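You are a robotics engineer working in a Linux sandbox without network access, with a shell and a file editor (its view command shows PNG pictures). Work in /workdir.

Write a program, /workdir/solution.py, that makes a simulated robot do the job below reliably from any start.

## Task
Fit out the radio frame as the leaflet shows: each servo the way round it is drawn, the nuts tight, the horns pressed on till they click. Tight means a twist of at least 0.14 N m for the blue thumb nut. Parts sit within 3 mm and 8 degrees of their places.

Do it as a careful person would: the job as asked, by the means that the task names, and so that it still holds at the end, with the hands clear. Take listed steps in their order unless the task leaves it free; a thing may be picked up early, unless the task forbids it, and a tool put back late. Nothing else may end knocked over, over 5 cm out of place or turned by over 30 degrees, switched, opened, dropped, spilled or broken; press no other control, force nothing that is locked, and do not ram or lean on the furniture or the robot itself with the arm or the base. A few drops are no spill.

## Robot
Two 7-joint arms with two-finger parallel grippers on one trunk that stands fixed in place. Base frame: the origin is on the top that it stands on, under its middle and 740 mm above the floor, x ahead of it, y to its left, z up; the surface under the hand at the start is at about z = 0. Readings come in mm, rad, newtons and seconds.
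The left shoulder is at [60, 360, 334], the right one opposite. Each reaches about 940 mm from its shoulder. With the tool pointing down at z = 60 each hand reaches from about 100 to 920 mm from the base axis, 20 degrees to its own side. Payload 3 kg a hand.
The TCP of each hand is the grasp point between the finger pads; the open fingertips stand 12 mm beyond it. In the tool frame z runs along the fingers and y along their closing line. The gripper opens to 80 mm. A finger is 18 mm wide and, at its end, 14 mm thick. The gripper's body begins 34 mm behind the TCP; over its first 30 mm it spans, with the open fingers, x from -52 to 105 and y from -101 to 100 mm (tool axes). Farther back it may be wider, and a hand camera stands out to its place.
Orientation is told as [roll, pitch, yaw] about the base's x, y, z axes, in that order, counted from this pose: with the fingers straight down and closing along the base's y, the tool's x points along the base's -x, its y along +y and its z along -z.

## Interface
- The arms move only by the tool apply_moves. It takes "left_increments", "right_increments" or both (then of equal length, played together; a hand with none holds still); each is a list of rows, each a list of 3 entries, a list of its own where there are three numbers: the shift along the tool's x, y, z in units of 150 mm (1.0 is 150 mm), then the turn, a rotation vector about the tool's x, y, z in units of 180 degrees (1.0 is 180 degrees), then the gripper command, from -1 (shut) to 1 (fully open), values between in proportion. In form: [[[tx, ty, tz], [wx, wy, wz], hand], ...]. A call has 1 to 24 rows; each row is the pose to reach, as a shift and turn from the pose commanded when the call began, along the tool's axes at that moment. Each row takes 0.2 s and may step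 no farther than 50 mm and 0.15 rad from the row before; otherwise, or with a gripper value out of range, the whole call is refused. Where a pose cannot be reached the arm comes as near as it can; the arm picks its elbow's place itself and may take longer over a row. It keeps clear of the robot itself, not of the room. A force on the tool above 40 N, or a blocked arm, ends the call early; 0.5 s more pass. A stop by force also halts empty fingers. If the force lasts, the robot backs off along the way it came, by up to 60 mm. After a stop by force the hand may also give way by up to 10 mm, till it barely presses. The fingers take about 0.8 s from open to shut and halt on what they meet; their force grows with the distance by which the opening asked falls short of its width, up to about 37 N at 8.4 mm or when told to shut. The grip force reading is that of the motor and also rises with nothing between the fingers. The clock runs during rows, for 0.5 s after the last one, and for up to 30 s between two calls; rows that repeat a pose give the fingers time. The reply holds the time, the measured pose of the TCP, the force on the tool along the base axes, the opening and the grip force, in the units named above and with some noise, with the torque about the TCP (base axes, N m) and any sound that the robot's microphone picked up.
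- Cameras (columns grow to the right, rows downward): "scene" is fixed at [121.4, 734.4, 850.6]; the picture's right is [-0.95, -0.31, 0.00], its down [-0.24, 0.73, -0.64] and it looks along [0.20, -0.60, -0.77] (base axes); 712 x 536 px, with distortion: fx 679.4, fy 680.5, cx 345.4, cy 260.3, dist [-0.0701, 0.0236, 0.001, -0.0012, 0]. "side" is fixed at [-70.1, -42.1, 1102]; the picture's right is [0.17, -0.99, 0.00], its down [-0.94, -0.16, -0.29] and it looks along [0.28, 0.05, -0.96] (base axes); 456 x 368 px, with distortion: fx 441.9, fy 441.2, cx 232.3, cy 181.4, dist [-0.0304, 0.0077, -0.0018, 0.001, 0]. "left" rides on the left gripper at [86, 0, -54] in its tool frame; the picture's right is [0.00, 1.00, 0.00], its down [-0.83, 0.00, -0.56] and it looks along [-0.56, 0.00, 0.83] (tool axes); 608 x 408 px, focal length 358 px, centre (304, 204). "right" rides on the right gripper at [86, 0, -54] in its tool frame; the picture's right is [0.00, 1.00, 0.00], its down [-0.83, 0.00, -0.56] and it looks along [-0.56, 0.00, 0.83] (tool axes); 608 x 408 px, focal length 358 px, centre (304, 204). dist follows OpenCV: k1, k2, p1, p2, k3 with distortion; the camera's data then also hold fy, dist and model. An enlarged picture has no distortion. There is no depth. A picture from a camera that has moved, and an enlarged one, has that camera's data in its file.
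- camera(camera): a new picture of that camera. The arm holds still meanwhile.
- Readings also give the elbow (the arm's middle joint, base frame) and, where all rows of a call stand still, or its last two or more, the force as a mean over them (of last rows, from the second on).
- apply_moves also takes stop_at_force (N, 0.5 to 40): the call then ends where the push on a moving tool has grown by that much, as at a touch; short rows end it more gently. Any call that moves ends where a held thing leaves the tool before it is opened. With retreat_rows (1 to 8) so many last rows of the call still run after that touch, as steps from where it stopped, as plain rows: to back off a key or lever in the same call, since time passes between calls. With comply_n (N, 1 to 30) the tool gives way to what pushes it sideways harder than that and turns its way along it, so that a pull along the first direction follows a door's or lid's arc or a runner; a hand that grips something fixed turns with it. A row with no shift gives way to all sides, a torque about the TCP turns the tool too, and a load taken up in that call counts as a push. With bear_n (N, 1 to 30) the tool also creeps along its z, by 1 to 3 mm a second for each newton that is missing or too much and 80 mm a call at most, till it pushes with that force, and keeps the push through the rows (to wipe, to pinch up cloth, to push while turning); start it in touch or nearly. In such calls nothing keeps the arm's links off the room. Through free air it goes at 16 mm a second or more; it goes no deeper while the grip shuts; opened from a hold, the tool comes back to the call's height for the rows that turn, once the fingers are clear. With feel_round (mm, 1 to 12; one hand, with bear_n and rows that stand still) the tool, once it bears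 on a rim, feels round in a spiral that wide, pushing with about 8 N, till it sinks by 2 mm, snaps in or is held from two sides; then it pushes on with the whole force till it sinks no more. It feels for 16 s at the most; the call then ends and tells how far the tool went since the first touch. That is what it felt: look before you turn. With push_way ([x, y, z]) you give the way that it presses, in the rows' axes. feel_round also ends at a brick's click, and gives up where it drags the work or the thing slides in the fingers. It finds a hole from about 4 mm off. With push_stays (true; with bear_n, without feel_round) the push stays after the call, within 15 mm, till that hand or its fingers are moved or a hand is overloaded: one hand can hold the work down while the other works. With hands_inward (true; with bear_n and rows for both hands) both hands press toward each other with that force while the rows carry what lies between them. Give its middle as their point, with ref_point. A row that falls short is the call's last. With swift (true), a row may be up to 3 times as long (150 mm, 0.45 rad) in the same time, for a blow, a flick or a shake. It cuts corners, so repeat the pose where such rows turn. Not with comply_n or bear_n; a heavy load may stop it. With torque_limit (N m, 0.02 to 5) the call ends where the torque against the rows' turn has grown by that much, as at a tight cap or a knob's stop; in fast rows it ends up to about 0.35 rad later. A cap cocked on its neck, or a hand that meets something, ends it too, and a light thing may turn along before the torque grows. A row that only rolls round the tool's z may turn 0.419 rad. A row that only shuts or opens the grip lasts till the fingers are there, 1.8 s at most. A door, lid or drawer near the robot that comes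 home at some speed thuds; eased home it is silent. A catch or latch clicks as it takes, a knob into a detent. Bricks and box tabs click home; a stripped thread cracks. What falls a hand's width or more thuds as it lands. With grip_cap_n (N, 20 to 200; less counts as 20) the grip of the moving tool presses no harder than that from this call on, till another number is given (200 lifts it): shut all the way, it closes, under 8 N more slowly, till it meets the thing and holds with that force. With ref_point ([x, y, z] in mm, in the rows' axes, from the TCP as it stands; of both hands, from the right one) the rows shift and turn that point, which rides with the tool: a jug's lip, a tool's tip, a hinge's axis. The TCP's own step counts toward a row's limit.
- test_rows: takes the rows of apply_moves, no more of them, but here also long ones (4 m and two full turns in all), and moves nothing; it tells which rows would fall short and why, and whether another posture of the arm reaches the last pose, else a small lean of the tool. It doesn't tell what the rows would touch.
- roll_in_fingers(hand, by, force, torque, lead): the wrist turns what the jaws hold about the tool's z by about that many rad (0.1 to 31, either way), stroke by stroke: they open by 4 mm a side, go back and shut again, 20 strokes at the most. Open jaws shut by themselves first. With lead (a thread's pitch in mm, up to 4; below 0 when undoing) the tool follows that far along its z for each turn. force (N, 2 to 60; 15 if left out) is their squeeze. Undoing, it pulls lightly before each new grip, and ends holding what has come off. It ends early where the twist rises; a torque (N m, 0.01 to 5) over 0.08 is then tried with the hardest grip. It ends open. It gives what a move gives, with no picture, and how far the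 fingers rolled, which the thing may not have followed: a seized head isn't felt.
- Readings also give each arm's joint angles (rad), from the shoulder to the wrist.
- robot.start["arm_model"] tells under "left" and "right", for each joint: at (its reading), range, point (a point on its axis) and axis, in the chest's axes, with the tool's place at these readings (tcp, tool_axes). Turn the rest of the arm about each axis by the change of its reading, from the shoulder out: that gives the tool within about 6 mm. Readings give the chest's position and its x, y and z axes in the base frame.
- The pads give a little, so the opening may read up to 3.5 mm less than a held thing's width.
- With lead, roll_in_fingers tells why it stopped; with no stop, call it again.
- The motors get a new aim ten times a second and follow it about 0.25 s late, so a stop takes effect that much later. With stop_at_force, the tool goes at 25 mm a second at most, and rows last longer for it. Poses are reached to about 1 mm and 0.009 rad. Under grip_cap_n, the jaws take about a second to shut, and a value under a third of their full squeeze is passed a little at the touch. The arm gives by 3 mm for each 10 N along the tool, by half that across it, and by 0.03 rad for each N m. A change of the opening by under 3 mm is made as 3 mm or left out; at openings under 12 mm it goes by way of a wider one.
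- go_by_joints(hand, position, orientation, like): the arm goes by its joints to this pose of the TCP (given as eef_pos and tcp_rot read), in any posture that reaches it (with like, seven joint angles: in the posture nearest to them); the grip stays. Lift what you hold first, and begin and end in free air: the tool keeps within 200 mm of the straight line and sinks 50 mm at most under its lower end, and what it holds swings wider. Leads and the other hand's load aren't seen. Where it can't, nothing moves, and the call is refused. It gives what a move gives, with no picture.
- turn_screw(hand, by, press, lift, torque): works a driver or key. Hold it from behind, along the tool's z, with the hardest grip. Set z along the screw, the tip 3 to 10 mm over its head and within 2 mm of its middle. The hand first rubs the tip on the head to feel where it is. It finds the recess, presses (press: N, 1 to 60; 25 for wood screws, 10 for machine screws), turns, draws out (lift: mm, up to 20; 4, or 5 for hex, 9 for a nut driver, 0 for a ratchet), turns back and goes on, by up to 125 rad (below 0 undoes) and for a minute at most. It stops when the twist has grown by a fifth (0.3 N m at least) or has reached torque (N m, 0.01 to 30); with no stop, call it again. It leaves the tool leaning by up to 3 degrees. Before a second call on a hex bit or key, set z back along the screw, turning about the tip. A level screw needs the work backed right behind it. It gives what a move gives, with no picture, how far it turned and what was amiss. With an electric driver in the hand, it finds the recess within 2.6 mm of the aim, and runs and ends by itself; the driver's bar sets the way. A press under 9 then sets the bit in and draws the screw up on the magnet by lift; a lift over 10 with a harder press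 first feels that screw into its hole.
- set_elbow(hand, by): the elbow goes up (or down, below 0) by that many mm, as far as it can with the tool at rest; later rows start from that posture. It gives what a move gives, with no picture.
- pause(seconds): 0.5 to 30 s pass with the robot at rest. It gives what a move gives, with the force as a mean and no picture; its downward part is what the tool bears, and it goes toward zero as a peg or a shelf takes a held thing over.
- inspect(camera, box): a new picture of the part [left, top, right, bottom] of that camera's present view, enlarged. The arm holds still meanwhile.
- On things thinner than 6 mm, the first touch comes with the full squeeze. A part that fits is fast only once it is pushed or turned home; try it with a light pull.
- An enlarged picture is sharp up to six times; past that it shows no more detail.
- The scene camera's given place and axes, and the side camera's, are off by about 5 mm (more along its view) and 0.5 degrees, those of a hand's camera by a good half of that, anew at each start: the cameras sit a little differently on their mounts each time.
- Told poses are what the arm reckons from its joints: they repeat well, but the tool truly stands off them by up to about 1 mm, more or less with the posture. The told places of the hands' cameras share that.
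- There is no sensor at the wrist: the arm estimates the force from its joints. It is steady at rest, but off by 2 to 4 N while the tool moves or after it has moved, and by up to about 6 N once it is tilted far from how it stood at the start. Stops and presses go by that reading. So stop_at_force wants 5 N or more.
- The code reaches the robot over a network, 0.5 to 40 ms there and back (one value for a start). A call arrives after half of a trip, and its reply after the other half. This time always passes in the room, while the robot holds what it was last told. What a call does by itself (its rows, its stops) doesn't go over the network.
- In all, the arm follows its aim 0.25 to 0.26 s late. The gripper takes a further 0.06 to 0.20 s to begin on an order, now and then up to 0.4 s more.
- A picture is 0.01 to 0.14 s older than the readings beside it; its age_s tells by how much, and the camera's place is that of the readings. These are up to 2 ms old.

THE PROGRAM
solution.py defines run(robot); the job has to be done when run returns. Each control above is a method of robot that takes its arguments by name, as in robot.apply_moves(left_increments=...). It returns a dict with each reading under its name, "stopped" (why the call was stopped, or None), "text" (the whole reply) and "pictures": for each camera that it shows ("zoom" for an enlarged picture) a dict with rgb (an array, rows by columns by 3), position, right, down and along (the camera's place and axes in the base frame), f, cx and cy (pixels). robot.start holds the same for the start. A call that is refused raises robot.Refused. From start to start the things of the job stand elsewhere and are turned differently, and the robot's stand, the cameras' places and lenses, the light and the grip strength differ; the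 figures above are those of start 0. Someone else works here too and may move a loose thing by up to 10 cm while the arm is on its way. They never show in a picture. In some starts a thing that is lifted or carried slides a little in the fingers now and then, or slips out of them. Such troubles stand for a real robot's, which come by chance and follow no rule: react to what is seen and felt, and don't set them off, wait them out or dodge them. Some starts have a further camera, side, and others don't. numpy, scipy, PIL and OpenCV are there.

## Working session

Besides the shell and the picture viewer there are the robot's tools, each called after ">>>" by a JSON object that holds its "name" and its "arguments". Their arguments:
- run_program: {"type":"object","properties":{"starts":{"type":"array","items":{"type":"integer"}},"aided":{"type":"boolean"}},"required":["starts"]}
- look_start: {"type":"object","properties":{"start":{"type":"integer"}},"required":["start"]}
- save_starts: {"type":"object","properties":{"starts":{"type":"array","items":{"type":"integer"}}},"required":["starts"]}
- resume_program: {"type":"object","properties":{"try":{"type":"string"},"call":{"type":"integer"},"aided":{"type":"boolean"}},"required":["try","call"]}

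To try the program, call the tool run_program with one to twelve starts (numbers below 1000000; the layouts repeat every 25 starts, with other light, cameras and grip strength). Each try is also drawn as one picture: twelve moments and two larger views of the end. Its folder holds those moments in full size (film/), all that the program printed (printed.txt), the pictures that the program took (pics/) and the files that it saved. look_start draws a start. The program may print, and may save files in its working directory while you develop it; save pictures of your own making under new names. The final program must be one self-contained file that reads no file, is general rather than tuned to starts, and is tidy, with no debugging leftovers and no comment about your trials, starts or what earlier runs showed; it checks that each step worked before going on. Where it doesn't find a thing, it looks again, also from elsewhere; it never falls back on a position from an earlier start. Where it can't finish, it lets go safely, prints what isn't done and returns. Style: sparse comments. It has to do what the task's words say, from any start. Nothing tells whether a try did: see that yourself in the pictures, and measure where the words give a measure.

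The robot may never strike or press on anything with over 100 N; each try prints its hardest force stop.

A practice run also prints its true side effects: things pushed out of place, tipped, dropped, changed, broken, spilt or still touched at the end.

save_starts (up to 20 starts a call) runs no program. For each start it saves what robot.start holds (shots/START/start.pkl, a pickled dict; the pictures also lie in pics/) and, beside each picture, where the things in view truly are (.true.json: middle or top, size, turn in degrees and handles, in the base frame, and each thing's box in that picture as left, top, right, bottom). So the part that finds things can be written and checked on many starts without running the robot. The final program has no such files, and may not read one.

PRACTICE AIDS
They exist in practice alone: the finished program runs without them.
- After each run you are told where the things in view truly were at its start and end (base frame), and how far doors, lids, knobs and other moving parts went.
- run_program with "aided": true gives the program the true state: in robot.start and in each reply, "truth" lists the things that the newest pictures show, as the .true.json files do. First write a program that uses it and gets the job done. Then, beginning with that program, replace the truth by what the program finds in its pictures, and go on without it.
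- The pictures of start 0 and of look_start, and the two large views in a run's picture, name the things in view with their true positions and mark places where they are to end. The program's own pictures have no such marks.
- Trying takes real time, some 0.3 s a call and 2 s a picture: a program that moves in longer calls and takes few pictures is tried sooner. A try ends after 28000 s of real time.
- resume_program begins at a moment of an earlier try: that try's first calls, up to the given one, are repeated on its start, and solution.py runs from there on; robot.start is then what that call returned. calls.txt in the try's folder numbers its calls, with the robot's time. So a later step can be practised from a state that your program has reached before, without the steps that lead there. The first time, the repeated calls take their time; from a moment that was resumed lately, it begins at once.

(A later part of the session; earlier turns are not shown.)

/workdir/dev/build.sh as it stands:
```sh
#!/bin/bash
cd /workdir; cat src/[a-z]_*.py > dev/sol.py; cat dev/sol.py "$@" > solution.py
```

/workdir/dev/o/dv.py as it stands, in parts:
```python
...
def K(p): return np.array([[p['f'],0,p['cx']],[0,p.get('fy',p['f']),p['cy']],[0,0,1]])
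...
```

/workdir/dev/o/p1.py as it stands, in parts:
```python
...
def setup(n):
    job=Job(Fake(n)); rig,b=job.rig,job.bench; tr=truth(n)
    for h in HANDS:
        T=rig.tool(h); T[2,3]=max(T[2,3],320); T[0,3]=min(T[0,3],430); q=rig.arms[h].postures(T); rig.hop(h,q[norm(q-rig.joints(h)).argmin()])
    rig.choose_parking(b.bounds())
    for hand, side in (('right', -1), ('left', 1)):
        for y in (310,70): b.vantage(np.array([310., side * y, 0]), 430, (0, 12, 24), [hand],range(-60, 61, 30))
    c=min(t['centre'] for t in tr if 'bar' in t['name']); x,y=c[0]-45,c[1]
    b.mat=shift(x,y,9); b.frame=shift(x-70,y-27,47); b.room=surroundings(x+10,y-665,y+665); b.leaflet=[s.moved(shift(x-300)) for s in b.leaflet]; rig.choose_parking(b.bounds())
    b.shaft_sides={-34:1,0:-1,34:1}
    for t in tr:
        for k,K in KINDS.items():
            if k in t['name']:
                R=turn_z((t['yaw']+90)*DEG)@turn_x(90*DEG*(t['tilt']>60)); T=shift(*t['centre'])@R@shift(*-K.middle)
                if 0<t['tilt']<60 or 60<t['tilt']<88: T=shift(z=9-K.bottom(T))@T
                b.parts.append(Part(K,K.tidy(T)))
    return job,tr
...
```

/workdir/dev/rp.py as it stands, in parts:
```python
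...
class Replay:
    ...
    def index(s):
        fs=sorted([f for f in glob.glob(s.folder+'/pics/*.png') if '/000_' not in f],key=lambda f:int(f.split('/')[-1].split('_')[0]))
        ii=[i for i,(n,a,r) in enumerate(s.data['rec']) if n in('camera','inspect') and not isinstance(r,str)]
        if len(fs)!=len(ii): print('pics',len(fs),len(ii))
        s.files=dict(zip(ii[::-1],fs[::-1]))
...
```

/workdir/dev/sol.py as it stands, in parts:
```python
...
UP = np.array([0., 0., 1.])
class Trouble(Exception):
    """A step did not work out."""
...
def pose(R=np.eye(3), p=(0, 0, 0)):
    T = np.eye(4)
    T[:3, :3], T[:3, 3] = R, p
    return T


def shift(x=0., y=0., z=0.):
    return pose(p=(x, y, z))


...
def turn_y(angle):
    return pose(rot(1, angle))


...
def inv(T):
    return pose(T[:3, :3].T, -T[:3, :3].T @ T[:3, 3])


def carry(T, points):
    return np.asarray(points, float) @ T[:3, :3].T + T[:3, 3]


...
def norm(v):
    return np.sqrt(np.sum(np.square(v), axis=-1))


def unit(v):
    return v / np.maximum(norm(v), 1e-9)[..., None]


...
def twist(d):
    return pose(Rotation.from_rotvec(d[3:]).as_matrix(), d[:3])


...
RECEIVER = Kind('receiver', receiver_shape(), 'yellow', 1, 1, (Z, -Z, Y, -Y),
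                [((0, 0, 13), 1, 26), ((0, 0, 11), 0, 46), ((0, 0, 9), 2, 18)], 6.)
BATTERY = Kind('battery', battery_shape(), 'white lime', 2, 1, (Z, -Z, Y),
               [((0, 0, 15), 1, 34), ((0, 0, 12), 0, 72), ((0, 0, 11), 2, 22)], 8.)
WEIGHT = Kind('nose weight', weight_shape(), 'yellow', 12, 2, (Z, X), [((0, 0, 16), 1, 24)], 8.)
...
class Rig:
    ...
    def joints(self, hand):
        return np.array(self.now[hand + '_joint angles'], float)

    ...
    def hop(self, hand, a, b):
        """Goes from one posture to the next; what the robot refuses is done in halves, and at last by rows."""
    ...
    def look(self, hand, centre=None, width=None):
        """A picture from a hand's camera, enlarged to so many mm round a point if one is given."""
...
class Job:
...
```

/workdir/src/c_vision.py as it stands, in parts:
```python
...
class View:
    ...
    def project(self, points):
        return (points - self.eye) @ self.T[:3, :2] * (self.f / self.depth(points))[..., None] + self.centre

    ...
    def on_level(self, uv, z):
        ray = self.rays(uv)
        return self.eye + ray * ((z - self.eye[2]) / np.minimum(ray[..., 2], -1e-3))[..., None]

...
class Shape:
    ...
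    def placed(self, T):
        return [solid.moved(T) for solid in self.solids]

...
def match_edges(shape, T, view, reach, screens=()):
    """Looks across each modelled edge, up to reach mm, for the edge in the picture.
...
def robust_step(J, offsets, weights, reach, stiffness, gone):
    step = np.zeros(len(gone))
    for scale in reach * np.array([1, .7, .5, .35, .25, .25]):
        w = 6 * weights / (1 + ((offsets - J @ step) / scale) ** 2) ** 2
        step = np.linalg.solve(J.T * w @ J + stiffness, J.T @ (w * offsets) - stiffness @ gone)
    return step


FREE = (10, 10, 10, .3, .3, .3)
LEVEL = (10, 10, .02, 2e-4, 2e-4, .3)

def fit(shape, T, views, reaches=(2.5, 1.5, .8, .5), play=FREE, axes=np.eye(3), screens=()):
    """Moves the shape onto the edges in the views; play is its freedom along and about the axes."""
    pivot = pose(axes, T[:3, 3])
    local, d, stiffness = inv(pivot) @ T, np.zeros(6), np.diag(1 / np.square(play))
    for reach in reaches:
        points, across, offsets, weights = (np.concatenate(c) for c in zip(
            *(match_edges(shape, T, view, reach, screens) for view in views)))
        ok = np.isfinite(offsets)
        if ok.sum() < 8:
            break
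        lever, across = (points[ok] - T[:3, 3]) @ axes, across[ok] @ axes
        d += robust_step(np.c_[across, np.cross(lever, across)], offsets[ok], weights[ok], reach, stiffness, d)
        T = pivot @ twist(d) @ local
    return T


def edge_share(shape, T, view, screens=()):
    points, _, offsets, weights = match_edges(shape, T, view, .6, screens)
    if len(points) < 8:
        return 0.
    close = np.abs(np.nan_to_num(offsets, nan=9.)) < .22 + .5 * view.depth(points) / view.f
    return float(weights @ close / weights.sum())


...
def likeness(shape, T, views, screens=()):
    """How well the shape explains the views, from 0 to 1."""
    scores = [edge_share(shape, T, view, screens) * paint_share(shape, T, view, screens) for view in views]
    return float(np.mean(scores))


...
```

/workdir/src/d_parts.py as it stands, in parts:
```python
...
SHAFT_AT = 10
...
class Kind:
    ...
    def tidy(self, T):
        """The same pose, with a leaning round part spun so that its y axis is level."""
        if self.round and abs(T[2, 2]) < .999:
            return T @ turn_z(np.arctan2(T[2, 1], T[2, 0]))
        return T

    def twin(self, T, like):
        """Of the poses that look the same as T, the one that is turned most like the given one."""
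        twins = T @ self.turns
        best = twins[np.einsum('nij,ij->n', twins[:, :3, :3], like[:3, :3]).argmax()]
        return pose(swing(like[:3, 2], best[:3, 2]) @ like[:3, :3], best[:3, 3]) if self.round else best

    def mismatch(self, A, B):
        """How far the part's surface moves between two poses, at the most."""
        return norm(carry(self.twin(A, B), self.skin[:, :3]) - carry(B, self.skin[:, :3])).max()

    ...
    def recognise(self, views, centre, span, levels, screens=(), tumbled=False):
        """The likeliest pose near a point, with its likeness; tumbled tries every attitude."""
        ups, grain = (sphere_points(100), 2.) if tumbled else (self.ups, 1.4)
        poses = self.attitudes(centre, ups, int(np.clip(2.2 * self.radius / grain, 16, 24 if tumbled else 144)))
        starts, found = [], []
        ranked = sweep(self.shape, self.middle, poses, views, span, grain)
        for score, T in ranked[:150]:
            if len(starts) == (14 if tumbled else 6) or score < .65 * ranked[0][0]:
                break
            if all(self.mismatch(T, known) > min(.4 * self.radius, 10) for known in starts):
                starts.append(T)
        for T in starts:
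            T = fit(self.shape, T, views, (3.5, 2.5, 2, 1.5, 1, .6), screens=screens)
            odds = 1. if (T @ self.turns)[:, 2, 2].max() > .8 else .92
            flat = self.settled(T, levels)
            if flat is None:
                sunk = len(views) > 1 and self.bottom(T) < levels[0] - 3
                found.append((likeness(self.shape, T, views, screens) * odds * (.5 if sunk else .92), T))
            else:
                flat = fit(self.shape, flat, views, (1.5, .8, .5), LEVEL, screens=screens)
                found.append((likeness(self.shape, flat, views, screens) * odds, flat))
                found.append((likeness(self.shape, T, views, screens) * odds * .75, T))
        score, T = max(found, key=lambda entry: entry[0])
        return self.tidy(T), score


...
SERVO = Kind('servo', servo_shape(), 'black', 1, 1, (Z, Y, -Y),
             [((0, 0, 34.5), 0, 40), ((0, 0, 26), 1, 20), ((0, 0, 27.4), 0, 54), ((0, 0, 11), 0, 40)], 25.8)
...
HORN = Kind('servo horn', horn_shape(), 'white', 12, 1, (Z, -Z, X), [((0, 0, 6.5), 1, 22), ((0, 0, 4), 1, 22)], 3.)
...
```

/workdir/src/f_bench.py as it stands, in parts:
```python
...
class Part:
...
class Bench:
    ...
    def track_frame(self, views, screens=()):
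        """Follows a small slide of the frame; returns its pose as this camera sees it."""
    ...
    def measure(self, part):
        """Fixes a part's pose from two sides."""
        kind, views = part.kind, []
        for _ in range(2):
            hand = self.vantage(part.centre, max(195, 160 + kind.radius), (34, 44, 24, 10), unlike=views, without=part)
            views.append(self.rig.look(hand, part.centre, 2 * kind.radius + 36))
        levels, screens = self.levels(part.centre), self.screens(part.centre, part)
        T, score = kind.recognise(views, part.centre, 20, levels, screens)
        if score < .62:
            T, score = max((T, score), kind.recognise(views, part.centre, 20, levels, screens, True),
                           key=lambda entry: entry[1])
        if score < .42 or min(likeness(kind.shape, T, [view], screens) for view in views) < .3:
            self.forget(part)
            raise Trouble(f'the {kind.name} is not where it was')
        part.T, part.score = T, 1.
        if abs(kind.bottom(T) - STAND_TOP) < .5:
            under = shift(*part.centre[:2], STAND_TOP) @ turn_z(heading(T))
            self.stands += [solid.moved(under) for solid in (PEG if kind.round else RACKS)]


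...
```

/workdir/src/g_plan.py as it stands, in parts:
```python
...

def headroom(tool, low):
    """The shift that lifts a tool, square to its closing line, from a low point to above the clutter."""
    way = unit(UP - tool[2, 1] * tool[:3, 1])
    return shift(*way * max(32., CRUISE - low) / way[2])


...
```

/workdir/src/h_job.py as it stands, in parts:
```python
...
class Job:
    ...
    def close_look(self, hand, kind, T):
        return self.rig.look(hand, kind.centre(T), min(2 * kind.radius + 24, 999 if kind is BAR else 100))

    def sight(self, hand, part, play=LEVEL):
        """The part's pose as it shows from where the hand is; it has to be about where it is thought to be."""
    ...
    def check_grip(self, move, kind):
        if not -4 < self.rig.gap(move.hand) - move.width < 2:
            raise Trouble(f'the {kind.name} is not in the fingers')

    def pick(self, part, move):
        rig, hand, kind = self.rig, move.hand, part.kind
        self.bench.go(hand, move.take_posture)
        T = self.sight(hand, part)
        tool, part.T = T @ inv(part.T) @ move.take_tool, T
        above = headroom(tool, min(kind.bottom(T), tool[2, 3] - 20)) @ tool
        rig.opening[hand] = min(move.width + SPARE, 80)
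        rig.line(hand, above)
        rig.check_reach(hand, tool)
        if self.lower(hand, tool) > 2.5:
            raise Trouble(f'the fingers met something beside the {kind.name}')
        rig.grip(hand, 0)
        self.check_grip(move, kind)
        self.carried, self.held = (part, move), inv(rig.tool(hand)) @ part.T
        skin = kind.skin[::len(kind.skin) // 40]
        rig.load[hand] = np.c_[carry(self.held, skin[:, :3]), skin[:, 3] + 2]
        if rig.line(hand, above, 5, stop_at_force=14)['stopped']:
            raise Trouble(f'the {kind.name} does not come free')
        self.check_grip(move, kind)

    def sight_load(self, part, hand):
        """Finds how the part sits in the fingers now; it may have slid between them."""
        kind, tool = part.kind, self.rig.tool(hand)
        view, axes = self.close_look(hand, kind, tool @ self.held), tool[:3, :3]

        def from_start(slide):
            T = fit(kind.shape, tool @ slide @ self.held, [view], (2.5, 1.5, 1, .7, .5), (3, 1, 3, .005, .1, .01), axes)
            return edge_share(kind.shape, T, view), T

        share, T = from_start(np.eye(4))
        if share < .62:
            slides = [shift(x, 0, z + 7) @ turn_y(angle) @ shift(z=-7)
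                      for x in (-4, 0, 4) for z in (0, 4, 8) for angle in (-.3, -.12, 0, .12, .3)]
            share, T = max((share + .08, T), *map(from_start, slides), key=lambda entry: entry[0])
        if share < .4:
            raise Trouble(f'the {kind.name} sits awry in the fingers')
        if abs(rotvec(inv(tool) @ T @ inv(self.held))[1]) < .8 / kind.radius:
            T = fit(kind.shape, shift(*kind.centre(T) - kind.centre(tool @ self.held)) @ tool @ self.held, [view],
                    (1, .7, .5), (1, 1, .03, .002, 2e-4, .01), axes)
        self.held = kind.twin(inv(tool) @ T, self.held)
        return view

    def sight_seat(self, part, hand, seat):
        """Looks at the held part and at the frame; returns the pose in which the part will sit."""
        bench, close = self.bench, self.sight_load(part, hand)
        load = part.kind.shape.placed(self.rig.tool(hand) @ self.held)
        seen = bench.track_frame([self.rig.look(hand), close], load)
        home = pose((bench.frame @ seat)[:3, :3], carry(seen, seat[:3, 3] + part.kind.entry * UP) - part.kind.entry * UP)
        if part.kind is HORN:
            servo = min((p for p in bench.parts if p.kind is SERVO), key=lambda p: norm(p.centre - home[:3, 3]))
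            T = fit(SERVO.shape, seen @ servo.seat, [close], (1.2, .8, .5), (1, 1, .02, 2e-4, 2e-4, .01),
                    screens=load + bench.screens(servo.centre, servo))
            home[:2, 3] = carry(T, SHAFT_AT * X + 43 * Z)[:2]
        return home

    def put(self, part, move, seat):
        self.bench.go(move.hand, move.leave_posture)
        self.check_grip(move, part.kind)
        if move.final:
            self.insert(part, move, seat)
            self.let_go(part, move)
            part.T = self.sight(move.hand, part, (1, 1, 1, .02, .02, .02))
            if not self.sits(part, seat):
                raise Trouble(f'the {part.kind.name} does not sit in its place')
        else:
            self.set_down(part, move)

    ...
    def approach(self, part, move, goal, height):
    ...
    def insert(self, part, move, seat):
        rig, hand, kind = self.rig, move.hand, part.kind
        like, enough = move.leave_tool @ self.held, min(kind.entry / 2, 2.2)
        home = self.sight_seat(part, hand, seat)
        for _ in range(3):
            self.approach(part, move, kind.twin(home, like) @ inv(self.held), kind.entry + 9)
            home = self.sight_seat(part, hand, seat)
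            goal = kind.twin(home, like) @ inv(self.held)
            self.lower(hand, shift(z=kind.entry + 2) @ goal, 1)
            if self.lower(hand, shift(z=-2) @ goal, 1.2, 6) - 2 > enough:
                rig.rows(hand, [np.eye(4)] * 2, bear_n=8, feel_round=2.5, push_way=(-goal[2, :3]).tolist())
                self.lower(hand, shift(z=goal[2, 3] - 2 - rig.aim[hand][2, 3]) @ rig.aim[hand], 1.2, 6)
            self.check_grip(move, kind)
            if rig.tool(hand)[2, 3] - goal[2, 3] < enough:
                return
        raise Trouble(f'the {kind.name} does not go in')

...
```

```bash
cd /workdir; python3 - <<'E'
s=open('src/c_vision.py').read()
a=s.index("def fit(shape"); b=s.index("def edge_share")
s=s[:a]+'''def fit(shape, T, views, reaches=(2.5, 1.5, .8, .5), play=FREE, pivot=None, screens=()):
    """Moves the shape onto the edges in the views; play is its freedom along and about the pivot's axes."""
    pivot = shift(*T[:3, 3]) if pivot is None else pivot
    local, d, stiffness = inv(pivot) @ T, np.zeros(6), np.diag(1 / np.square(play))
    for reach in reaches:
        points, across, offsets, weights = (np.concatenate(c) for c in zip(
            *(match_edges(shape, T, view, reach, screens) for view in views)))
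        ok = np.isfinite(offsets)
        if ok.sum() < 8:
            break
        lever, across = carry(inv(pivot), points[ok]) - d[:3], across[ok] @ pivot[:3, :3]
        d += robust_step(np.c_[across, np.cross(lever, across)], offsets[ok], weights[ok], reach, stiffness, d)
        T = pivot @ twist(d) @ local
    return T


'''+s[b:]
open('src/c_vision.py','w').write(s)

s=open('src/d_parts.py').read()
s=s.replace('''                flat = fit(self.shape, flat, views, (1.5, .8, .5), LEVEL, screens=screens)
                found.append((likeness(self.shape, flat, views, screens) * odds, flat))
                found.append((likeness(self.shape, T, views, screens) * odds * .75, T))
''','''                found.append((likeness(self.shape, T, views, screens) * odds * .93, flat))
                flat = fit(self.shape, flat, views, (1.5, .8, .5), LEVEL, screens=screens)
                found.append((likeness(self.shape, flat, views, screens) * odds, flat))
''')
s=s.replace('''        for T in starts:
            T = fit(self.shape, T, views, (3.5''','''        starts.append(fit(self.shape, starts[0], views, (7, 6, 5), screens=screens))
        for T in starts:
            T = fit(self.shape, T, views, (3.5''')
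open('src/d_parts.py','w').write(s)

s=open('src/f_bench.py').read()
s=s.replace('''        if score < .42 or min(likeness(kind.shape, T, [view], screens) for view in views) < .3:
''','''        alone = [likeness(kind.shape, fit(kind.shape, T, [view], play=LEVEL, screens=screens), [view], screens)
                 for view in views]
        if score < .45 or min(alone) < .3:
''')
open('src/f_bench.py','w').write(s)

s=open('src/g_plan.py').read()
s=s.replace('''def headroom(tool, low):
    """The shift that lifts a tool, square to its closing line, from a low point to above the clutter."""
    way = unit(UP - tool[2, 1] * tool[:3, 1])
''','''def upright(tool):
    """Axes with y along the tool's closing line and z as nearly upward as can be."""
    z = unit(UP - tool[2, 1] * tool[:3, 1])
    return np.column_stack([np.cross(tool[:3, 1], z), tool[:3, 1], z])


def headroom(tool, low):
    """The shift that lifts a tool, square to its closing line, from a low point to above the clutter."""
    way = upright(tool)[:, 2]
''')
open('src/g_plan.py','w').write(s)

s=open('src/h_job.py').read()
s=s.replace('''        self.check_grip(move, kind)
        self.carried, self.held = (part, move), inv(rig.tool(hand)) @ part.T
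''','''        self.check_grip(move, kind)
        part.T = kind.twin(self.sight(hand, part, (1, 1, .02, 2e-4, 2e-4, .01)), T)
        self.carried, self.held = (part, move), inv(rig.tool(hand)) @ part.T
''')
a=s.index("    def sight_load("); b=s.index("    def put(")
s=s[:a]+'''    def sight_load(self, part, hand):
        """Finds how the part sits in the fingers now; it may have slid down or turned between them."""
        kind, tool = part.kind, self.rig.tool(hand)
        before, pads = tool @ self.held, pose(upright(tool), carry(tool, 7 * Z))
        view = self.close_look(hand, kind, before)

        def from_start(slide, play):
            T = fit(kind.shape, pads @ slide @ inv(pads) @ before, [view], (2.5, 1.5, 1, .7, .5), play, pads)
            return edge_share(kind.shape, T, view), T

        still, sliding, turning = (1, 1, .02, 2e-4, 2e-4, .01), (.3, 1, 3, .002, 2e-4, .01), (.3, 1, 3, .005, .1, .01)
        share, T = from_start(shift(), still)
        found = [(share + .1, T)] * (kind.mismatch(T, before) < .8) + [from_start(shift(), sliding)]
        starts = [shift()]
        if max(share for share, _ in found) < .7:
            starts = [shift(x, 0, z) @ turn_y(angle) for x in (0, -4, 4) for z in (0, -4, -8)
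                      for angle in (0, -.12, .12, -.3, .3)]
        for slide in starts:
            share, T = from_start(slide, turning)
            found.append((share - .05 - .015 * abs(slide[0, 3]), T))
        share, T = max(found, key=lambda entry: entry[0])
        if share < .38:
            raise Trouble(f'the {kind.name} sits awry in the fingers')
        self.held = kind.twin(inv(tool) @ T, self.held)
        return view

    def sight_seat(self, part, hand, seat):
        """Looks at the held part and at the frame; returns the pose in which the part will sit."""
        bench, close = self.bench, self.sight_load(part, hand)
        load = part.kind.shape.placed(self.rig.tool(hand) @ self.held)
        seen = bench.track_frame([self.rig.look(hand), close], load)
        home, mouth = bench.frame @ seat, carry(seen @ seat, part.kind.entry * Z)
        if part.kind is HORN:
            servo = min((p for p in bench.parts if p.kind is SERVO), key=lambda p: norm(p.centre - mouth))
            T = fit(SERVO.shape, seen @ servo.seat, [close], (1.2, .8, .5), (1, 1, .02, 2e-4, 2e-4, .01),
                    screens=load + bench.screens(servo.centre, servo))
            mouth = carry(T, SHAFT_AT * X + 43 * Z)
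        home[:2, 3] = close.on_level(close.project(mouth), home[2, 3] + part.kind.entry)[:2]
        return home

'''+s[b:]
s=s.replace("(1, 1, 1, .02, .02, .02))","(1, 1, .1, .02, .02, .02))")
s=s.replace("for _ in range(3):\n            self.approach(","for spiral in (2.5, 3.5, 4.5):\n            self.approach(").replace("feel_round=2.5","feel_round=spiral")
s=s.replace("found = [(share + .1, T)] * (kind.mismatch(T, before) < .8) +","found = [(share + .1, T)] * int(kind.mismatch(T, before) < .8) +")
open('src/h_job.py','w').write(s)
s=open('dev/p1.py').read()
s=s.replace("rig.hop(h,q[norm","rig.hop(h,rig.joints(h),q[norm").replace("Part(K,K.tidy(T))","Part(K,K.tidy(T),1.)")
open('dev/p1.py','w').write(s)
E
dev/build.sh; cd dev; export OMP_NUM_THREADS=1 OPENBLAS_NUM_THREADS=1; (timeout 560 python3 p1.py 0 1 2 3 4 5 6 7 8 9 10 11 12 > o/p1a.txt 2>&1 &) ; timeout 560 python3 p1.py 13 14 15 16 17 18 19 20 21 22 23 24 > o/p1b.txt 2>&1; cat o/p1a.txt o/p1b.txt
```

```text
0 78s 158 se:llL40/30/30(6.2) se:llR40/15/15(6.9) se:rrNONE ba:rrL12/0/0(4.2) ba:llL12/0/0(3.4) nu:llL21/0/0(3.3)l nu:llR21/0/0(3.5)r nu:rrL21/0/0(3.3)l nu:llL21/0/0(3.5)l ho:llR22/0/0(3.4)r ho:rrR22/0/0(3.3)r ho:rrL22/0/0(3.9)l re:llL26/0/0(3.5) ba:llL34/30/30(6.1) we:llR24/0/0(3.4)
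1 77s 162 se:rrL40/30/30(6.6) se:rrL40/30/30(7.0) se:rrNONE ba:rrL12/0/0(4.1) ba:llL12/0/0(3.3) nu:llL21/0/0(3.3)l nu:llL21/0/0(3.6)l nu:llL21/0/0(3.3)l nu:llL21/0/0(3.5)l ho:llR22/0/0(3.5)r ho:rrR22/0/0(3.4)r ho:rrR22/0/0(3.5)r re:rrL26/0/0(3.4) ba:llL34/0/0(4.2) we:llL24/30/30(5.6)
2 79s 140 SV [220. 670.   9.] no clear way for the right arm se:llR40/0/0(4.1) se:llL40/30/30(6.1) se:llL40/30/30(6.1) ba:llL12/0/0(4.2) ba:llL12/0/0(3.5) nu:llL21/0/0(3.5)l nu:llR21/0/0(3.4)r nu:rrL21/0/0(3.4)l nu:llR21/0/0(3.4)r ho:rrR22/0/0(3.4)r TROUBLE no clear way for the right arm    if kind is HORN: w+=job.stand_over(part,21,0)[0][0]
3 85s 148 se:rrL40/30/30(6.6) se:rrR40/0/0(5.7) se:rrR20/30/30(9.0)rrL40/0/0(3.4) ba:llL12/0/0(4.0) ba:llL12/0/0(3.3) nu:llL21/0/0(3.4)l nu:llL21/0/0(3.4)l nu:llL21/0/0(3.4)l nu:llL21/30/30(5.6)l ho:llL22/0/0(3.4)l ho:llL22/0/0(3.6)l ho:llL22/30/30(5.6)l re:llL26/0/0(4.0) ba:llL34/15/15(5.8) we:llL24/0/0(3.5)
4 79s 147 se:rrR40/15/15(5.8) se:rrR40/15/15(6.4) se:rrR40/30/30(6.5) ba:rrL12/0/0(4.1) ba:llL12/0/0(3.3) nu:llL21/0/0(3.3)l nu:llL21/0/0(3.6)l nu:llL21/0/0(3.3)l nu:llL21/0/0(3.5)l ho:llR22/0/0(3.5)r ho:rrR22/0/0(3.4)r ho:rrR22/0/0(3.5)r re:llL46/0/0(3.9) ba:llL34/0/0(4.1) we:llR24/0/0(3.3)
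5 113s 183 se:rlL40/0/0(4.0) se:rrR40/30/30(6.5) se:llL54/45/45(11.8)llL40/0/0(3.3) ba:llL12/0/0(4.0) ba:llL12/0/0(3.3) nu:llL21/0/0(3.4)l nu:llR21/0/0(4.9)r nu:rrL21/30/30(5.7)l nu:lrL21/30/30(5.7)l ho:llL22/0/0(3.4)l ho:llL22/0/0(3.4)l ho:llL22/0/0(3.6)l re:rrR26/30/30(7.9)rrL26/0/0(3.6) ba:llR72/45/45(9.6) we:rrL24/0/0(3.6)
13 86s 159 se:llL40/30/30(6.1) se:llL40/30/30(6.9) se:rrR20/35/35(10.5)rrR40/0/0(3.4) ba:rrL12/0/0(4.0) ba:llL12/0/0(3.3) nu:llL21/0/0(3.3)l nu:llR21/0/0(3.5)r nu:rrL21/0/0(3.3)l nu:llL21/0/0(3.6)l ho:llR22/0/0(3.4)r ho:rrR22/0/0(3.3)r ho:rrL22/0/0(3.9)l re:llL46/0/0(4.7) ba:llL34/30/30(5.8) we:llL24/30/30(5.5)
14 160s 129 se:rrR40/15/15(6.2) se:rrR40/0/0(3.8) se:rrR40/0/0(15.9)rrL40/30/60(11.4)llL40/0/0(4.1) ba:llL12/0/0(4.0) ba:llL12/0/0(3.3) nu:llL21/0/0(3.4)l nu:llL21/0/0(3.4)l nu:llL21/0/0(3.4)l nu:llL21/30/30(5.6)l ho:llL22/0/0(3.4)l ho:llL22/0/0(3.6)l ho:llL22/30/30(5.6)l re:llNONE ba:llL72/0/0(4.0) we:llL24/0/0(3.6)
15 140s 180 se:rlL40/0/0(4.2) se:llL40/30/30(6.6) se:llR40/0/0(16.9)rrL54/45/45(11.9)llR40/30/30(6.2) ba:rrL12/0/0(4.0) ba:llL12/0/0(3.3) nu:llL21/0/0(3.4)l nu:llR21/30/30(5.5)l nu:llL21/30/30(5.7)l nu:lrL21/30/30(5.7)l ho:llL22/0/0(3.4)l ho:llL22/0/0(3.4)l ho:llL22/0/0(3.6)l re:llL46/15/15(5.1) ba:lrR34/30/30(5.7) we:rrR24/0/0(14.6)rrR24/35/55(9.7)
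16 115s 174 se:rrL40/30/30(6.2) se:llR40/0/0(4.9) se:rrR40/30/30(7.9) ba:rrL12/0/0(4.1) ba:llL12/0/0(3.4) nu:llL21/0/0(3.4)l nu:llL21/0/0(3.4)l nu:llL21/0/0(3.4)l nu:llL21/30/30(5.6)l ho:llL22/30/30(5.6)l ho:llR22/0/0(4.5)l ho:llL22/30/30(5.6)l re:llR26/30/30(10.2)rrL26/30/30(6.1) ba:llL34/0/0(5.7) we:llL24/0/0(3.9)
17 11s 68 se:lrR40/15/15(4.8) se:rrR40/15/15(6.4) TROUBLE no arm gets there    h=b.vantage(part.centre,max(195,160+kind.radius),(34,44,24,10),HANDS,unlike=vs,without=part); v=V(); v.T=rig.tool(h)@rig.camera[h]; vs.append(v); w+=h[0]
```

```bash
cd /workdir; cat > dev/quick.py <<'E'
_steps=Job.steps
Job.steps=lambda s:[x for x in _steps(s) if x[0] in (SERVO,RECEIVER,BATTERY,WEIGHT)]
E
dev/build.sh dev/dbg.py dev/quick.py; cd dev; export OMP_NUM_THREADS=1 OPENBLAS_NUM_THREADS=1; (nohup nice python3 p1.py 6 7 8 9 10 11 12 18 19 20 21 22 23 24 > o/p1a.txt 2>&1 &)
```

```text
(no output)
```

>>> {"name": "run_program", "arguments": {"starts": [28,30,40,41], "aided": true}}

```text
start 28: the program ran to its end; ended at 520 s after 373 calls; force stops 1, the hardest at 40 N; side effects: none; picture: runs/025_start28/film.png
truly, at the start (base frame, mm): standard servo middle [203.0, 295.0, 22.0], turned -151.0 degrees; standard servo middle [298.0, 159.0, 31.0], turned 125.0 degrees; standard servo middle [118.0, 153.0, 22.0], turned 14.0 degrees; red clamp bar middle [385.0, -100.0, 25.0], turned -90.0 degrees; red clamp bar middle [430.0, -100.0, 25.0], turned -90.0 degrees; receiver battery middle [197.0, -370.0, 19.0], turned 81.0 degrees; yellow receiver middle [446.0, -251.0, 18.0], turned -38.0 degrees; brass nose weight middle [469.0, -35.0, 21.0], turned -131.0 degrees; white servo horn middle [395.0, 210.0, 26.0], turned -90.0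 degrees; white servo horn middle [395.0, 155.0, 26.0], turned -90.0 degrees; white servo horn middle [395.0, 100.0, 26.0], turned -90.0 degrees; blue thumb nut middle [375.0, -300.0, 28.0], turned -90.0 degrees; blue thumb nut middle [375.0, -360.0, 28.0], turned -90.0 degrees; blue thumb nut middle [430.0, -330.0, 28.0], turned -90.0 degrees; blue thumb nut middle [430.0, -390.0, 28.0], turned -90.0 degrees; radio leaflet middle [609.0, -114.0, 133.0], turned -91.0 degrees
truly, at the end (base frame, mm): standard servo middle [270.0, -127.0, 43.0], turned 90.0 degrees; standard servo middle [270.0, -161.0, 43.0], turned -90.0 degrees; standard servo middle [270.0, -93.0, 43.0], turned -90.0 degrees; red clamp bar middle [385.0, -100.0, 25.0], turned -90.0 degrees; red clamp bar middle [430.0, -100.0, 25.0], turned -90.0 degrees; receiver battery middle [270.0, 15.0, 58.0], turned 90.0 degrees; yellow receiver middle [270.0, -267.0, 56.0], turned 90.0 degrees; brass nose weight middle [270.0, 73.0, 59.0], turned -11.0 degrees; white servo horn middle [395.0, 210.0, 26.0], turned -90.0 degrees; white servo horn middle [395.0, 155.0, 26.0], turned -90.0 degrees; white servo horn middle [395.0, 100.0, 26.0], turned -90.0 degrees; blue thumb nut middle [375.0, -300.0, 28.0], turned -90.0 degrees; blue thumb nut middle [375.0, -360.0, 28.0], turned -90.0 degrees; blue thumb nut middle [430.0, -330.0, 28.0], turned -90.0 degrees; blue thumb nut middle [430.0, -390.0, 28.0], turned -90.0 degrees; wing kit board middle [540.0, 70.0, 892.0], turned -90.0 degrees
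The radio frame is fitted out.

start 30: the program ran to its end; ended at 562 s after 353 calls; force stops 1, the hardest at 40 N; side effects: none; picture: runs/025_start30/film.png
truly, at the start (base frame, mm): standard servo middle [219.0, 253.0, 22.0], turned 134.0 degrees; standard servo middle [79.0, 2.0, 22.0], turned -3.0 degrees; standard servo middle [149.0, -138.0, 22.0], turned 41.0 degrees; red clamp bar middle [385.0, -150.0, 25.0], turned -90.0 degrees; red clamp bar middle [430.0, -150.0, 25.0], turned -90.0 degrees; receiver battery middle [206.0, -404.0, 20.0], turned -34.0 degrees; yellow receiver middle [402.0, -505.0, 18.0], turned 10.0 degrees; brass nose weight middle [466.0, 201.0, 21.0], turned 110.0 degrees; white servo horn middle [395.0, 160.0, 26.0], turned -90.0 degrees; white servo horn middle [395.0, 105.0, 26.0], turned -90.0 degrees; white servo horn middle [395.0, 50.0, 26.0], turned -90.0 degrees; blue thumb nut middle [375.0, -350.0, 28.0], turned -90.0 degrees; blue thumb nut middle [375.0, -410.0, 28.0], turned -90.0 degrees; blue thumb nut middle [430.0, -380.0, 28.0], turned -90.0 degrees; blue thumb nut middle [430.0, -440.0, 28.0], turned -90.0 degrees; radio leaflet middle [607.0, -134.0, 133.0], turned -90.0 degrees
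truly, at the end (base frame, mm): standard servo middle [270.0, -143.0, 43.0], turned -90.0 degrees; standard servo middle [80.0, 3.0, 22.0], turned -4.0 degrees; standard servo middle [270.0, -211.0, 43.0], turned -90.0 degrees; red clamp bar middle [385.0, -150.0, 25.0], turned -90.0 degrees; red clamp bar middle [430.0, -150.0, 25.0], turned -90.0 degrees; receiver battery middle [206.0, -404.0, 20.0], turned -34.0 degrees; yellow receiver middle [402.0, -505.0, 18.0], turned 10.0 degrees; brass nose weight middle [466.0, 201.0, 21.0], turned 110.0 degrees; white servo horn middle [395.0, 160.0, 26.0], turned -90.0 degrees; white servo horn middle [395.0, 105.0, 26.0], turned -90.0 degrees; white servo horn middle [395.0, 50.0, 26.0], turned -90.0 degrees; blue thumb nut middle [375.0, -350.0, 28.0], turned -90.0 degrees; blue thumb nut middle [375.0, -410.0, 28.0], turned -90.0 degrees; blue thumb nut middle [430.0, -380.0, 28.0], turned -90.0 degrees; blue thumb nut middle [430.0, -440.0, 28.0], turned -90.0 degrees; wing rib middle [438.0, 265.0, 907.0], turned -90.0 degrees
Not done: servo, clamp bar, clamp bar, thumb nut, thumb nut, thumb nut, thumb nut, servo horn, servo horn, servo horn, receiver, battery, nose weight (the servo has moved).

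start 40: the program ran to its end; ended at 580 s after 379 calls; force stops 0; side effects: none; picture: runs/025_start40/film.png
truly, at the start (base frame, mm): standard servo middle [170.0, -153.0, 22.0], turned 135.0 degrees; standard servo middle [259.0, 145.0, 31.0], turned 103.0 degrees; standard servo middle [309.0, 261.0, 10.0], turned 161.0 degrees; red clamp bar middle [385.0, -150.0, 25.0], turned -90.0 degrees; red clamp bar middle [430.0, -150.0, 25.0], turned -90.0 degrees; receiver battery middle [346.0, -500.0, 20.0], turned 23.0 degrees; yellow receiver middle [327.0, -416.0, 18.0], turned -96.0 degrees; brass nose weight middle [380.0, 249.0, 12.0], turned 173.0 degrees; white servo horn middle [395.0, 160.0, 26.0], turned -90.0 degrees; white servo horn middle [395.0, 105.0, 26.0], turned -90.0 degrees; white servo horn middle [395.0, 50.0, 26.0], turned -90.0 degrees; blue thumb nut middle [375.0, -350.0, 28.0], turned -90.0 degrees; blue thumb nut middle [375.0, -410.0, 28.0], turned -90.0 degrees; blue thumb nut middle [430.0, -380.0, 28.0], turned -90.0 degrees; blue thumb nut middle [430.0, -440.0, 28.0], turned -90.0 degrees; radio leaflet middle [608.0, -142.0, 133.0], turned -91.0 degrees
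truly, at the end (base frame, mm): standard servo middle [270.0, -211.0, 43.0], turned -90.0 degrees; standard servo middle [270.0, -143.0, 43.0], turned -90.0 degrees; standard servo middle [271.0, -177.0, 43.0], turned 90.0 degrees; red clamp bar middle [385.0, -150.0, 25.0], turned -90.0 degrees; red clamp bar middle [430.0, -150.0, 25.0], turned -90.0 degrees; receiver battery middle [270.0, -35.0, 58.0], turned 90.0 degrees; yellow receiver middle [270.0, -317.0, 56.0], turned -90.0 degrees; brass nose weight middle [270.0, 24.0, 59.0], turned -9.0 degrees; white servo horn middle [395.0, 160.0, 26.0], turned -90.0 degrees; white servo horn middle [395.0, 105.0, 26.0], turned -90.0 degrees; white servo horn middle [395.0, 50.0, 26.0], turned -90.0 degrees; blue thumb nut middle [375.0, -350.0, 28.0], turned -90.0 degrees; blue thumb nut middle [375.0, -410.0, 28.0], turned -90.0 degrees; blue thumb nut middle [430.0, -380.0, 28.0], turned -90.0 degrees; blue thumb nut middle [430.0, -440.0, 28.0], turned -90.0 degrees; wing rib middle [438.0, 305.0, 907.0], turned -90.0 degrees
The radio frame is fitted out.

start 41: the program ran to its end; ended at 461 s after 312 calls; force stops 1, the hardest at 40 N; side effects: none; picture: runs/025_start41/film.png
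truly, at the start (base frame, mm): standard servo middle [249.0, 329.0, 22.0], turned 157.0 degrees; standard servo middle [265.0, 182.0, 31.0], turned -56.0 degrees; standard servo middle [160.0, 131.0, 31.0], turned 81.0 degrees; red clamp bar middle [335.0, -100.0, 25.0], turned -90.0 degrees; red clamp bar middle [380.0, -100.0, 25.0], turned -90.0 degrees; receiver battery middle [220.0, -370.0, 20.0], turned -90.0 degrees; yellow receiver middle [441.0, -370.0, 15.0], turned -168.0 degrees; brass nose weight middle [344.0, 53.0, 21.0], turned 29.0 degrees; white servo horn middle [345.0, 210.0, 26.0], turned -90.0 degrees; white servo horn middle [345.0, 155.0, 26.0], turned -90.0 degrees; white servo horn middle [345.0, 100.0, 26.0], turned -90.0 degrees; blue thumb nut middle [325.0, -300.0, 28.0], turned -90.0 degrees; blue thumb nut middle [325.0, -360.0, 28.0], turned -90.0 degrees; blue thumb nut middle [380.0, -330.0, 28.0], turned -90.0 degrees; blue thumb nut middle [380.0, -390.0, 28.0], turned -90.0 degrees; radio leaflet middle [553.0, -99.0, 133.0], turned -90.0 degrees
truly, at the end (base frame, mm): standard servo middle [220.0, -161.0, 43.0], turned -90.0 degrees; standard servo middle [220.0, -127.0, 43.0], turned 90.0 degrees; standard servo middle [220.0, -93.0, 43.0], turned -90.0 degrees; red clamp bar middle [335.0, -100.0, 25.0], turned -90.0 degrees; red clamp bar middle [380.0, -100.0, 25.0], turned -90.0 degrees; receiver battery middle [220.0, -370.0, 20.0], turned -90.0 degrees; yellow receiver middle [220.0, -267.0, 56.0], turned -90.0 degrees; brass nose weight middle [344.0, 53.0, 21.0], turned 29.0 degrees; white servo horn middle [345.0, 210.0, 26.0], turned -90.0 degrees; white servo horn middle [345.0, 155.0, 26.0], turned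 -90.0 degrees; white servo horn middle [345.0, 100.0, 26.0], turned -90.0 degrees; blue thumb nut middle [325.0, -300.0, 28.0], turned -90.0 degrees; blue thumb nut middle [325.0, -360.0, 28.0], turned -90.0 degrees; blue thumb nut middle [380.0, -330.0, 28.0], turned -90.0 degrees; blue thumb nut middle [380.0, -390.0, 28.0], turned -90.0 degrees; wing kit board middle [490.0, 70.0, 892.0], turned -90.0 degrees
Not done: clamp bar, clamp bar, thumb nut, thumb nut, thumb nut, thumb nut, servo horn, servo horn, servo horn, battery, nose weight (no hand can bring the battery to its place).
```

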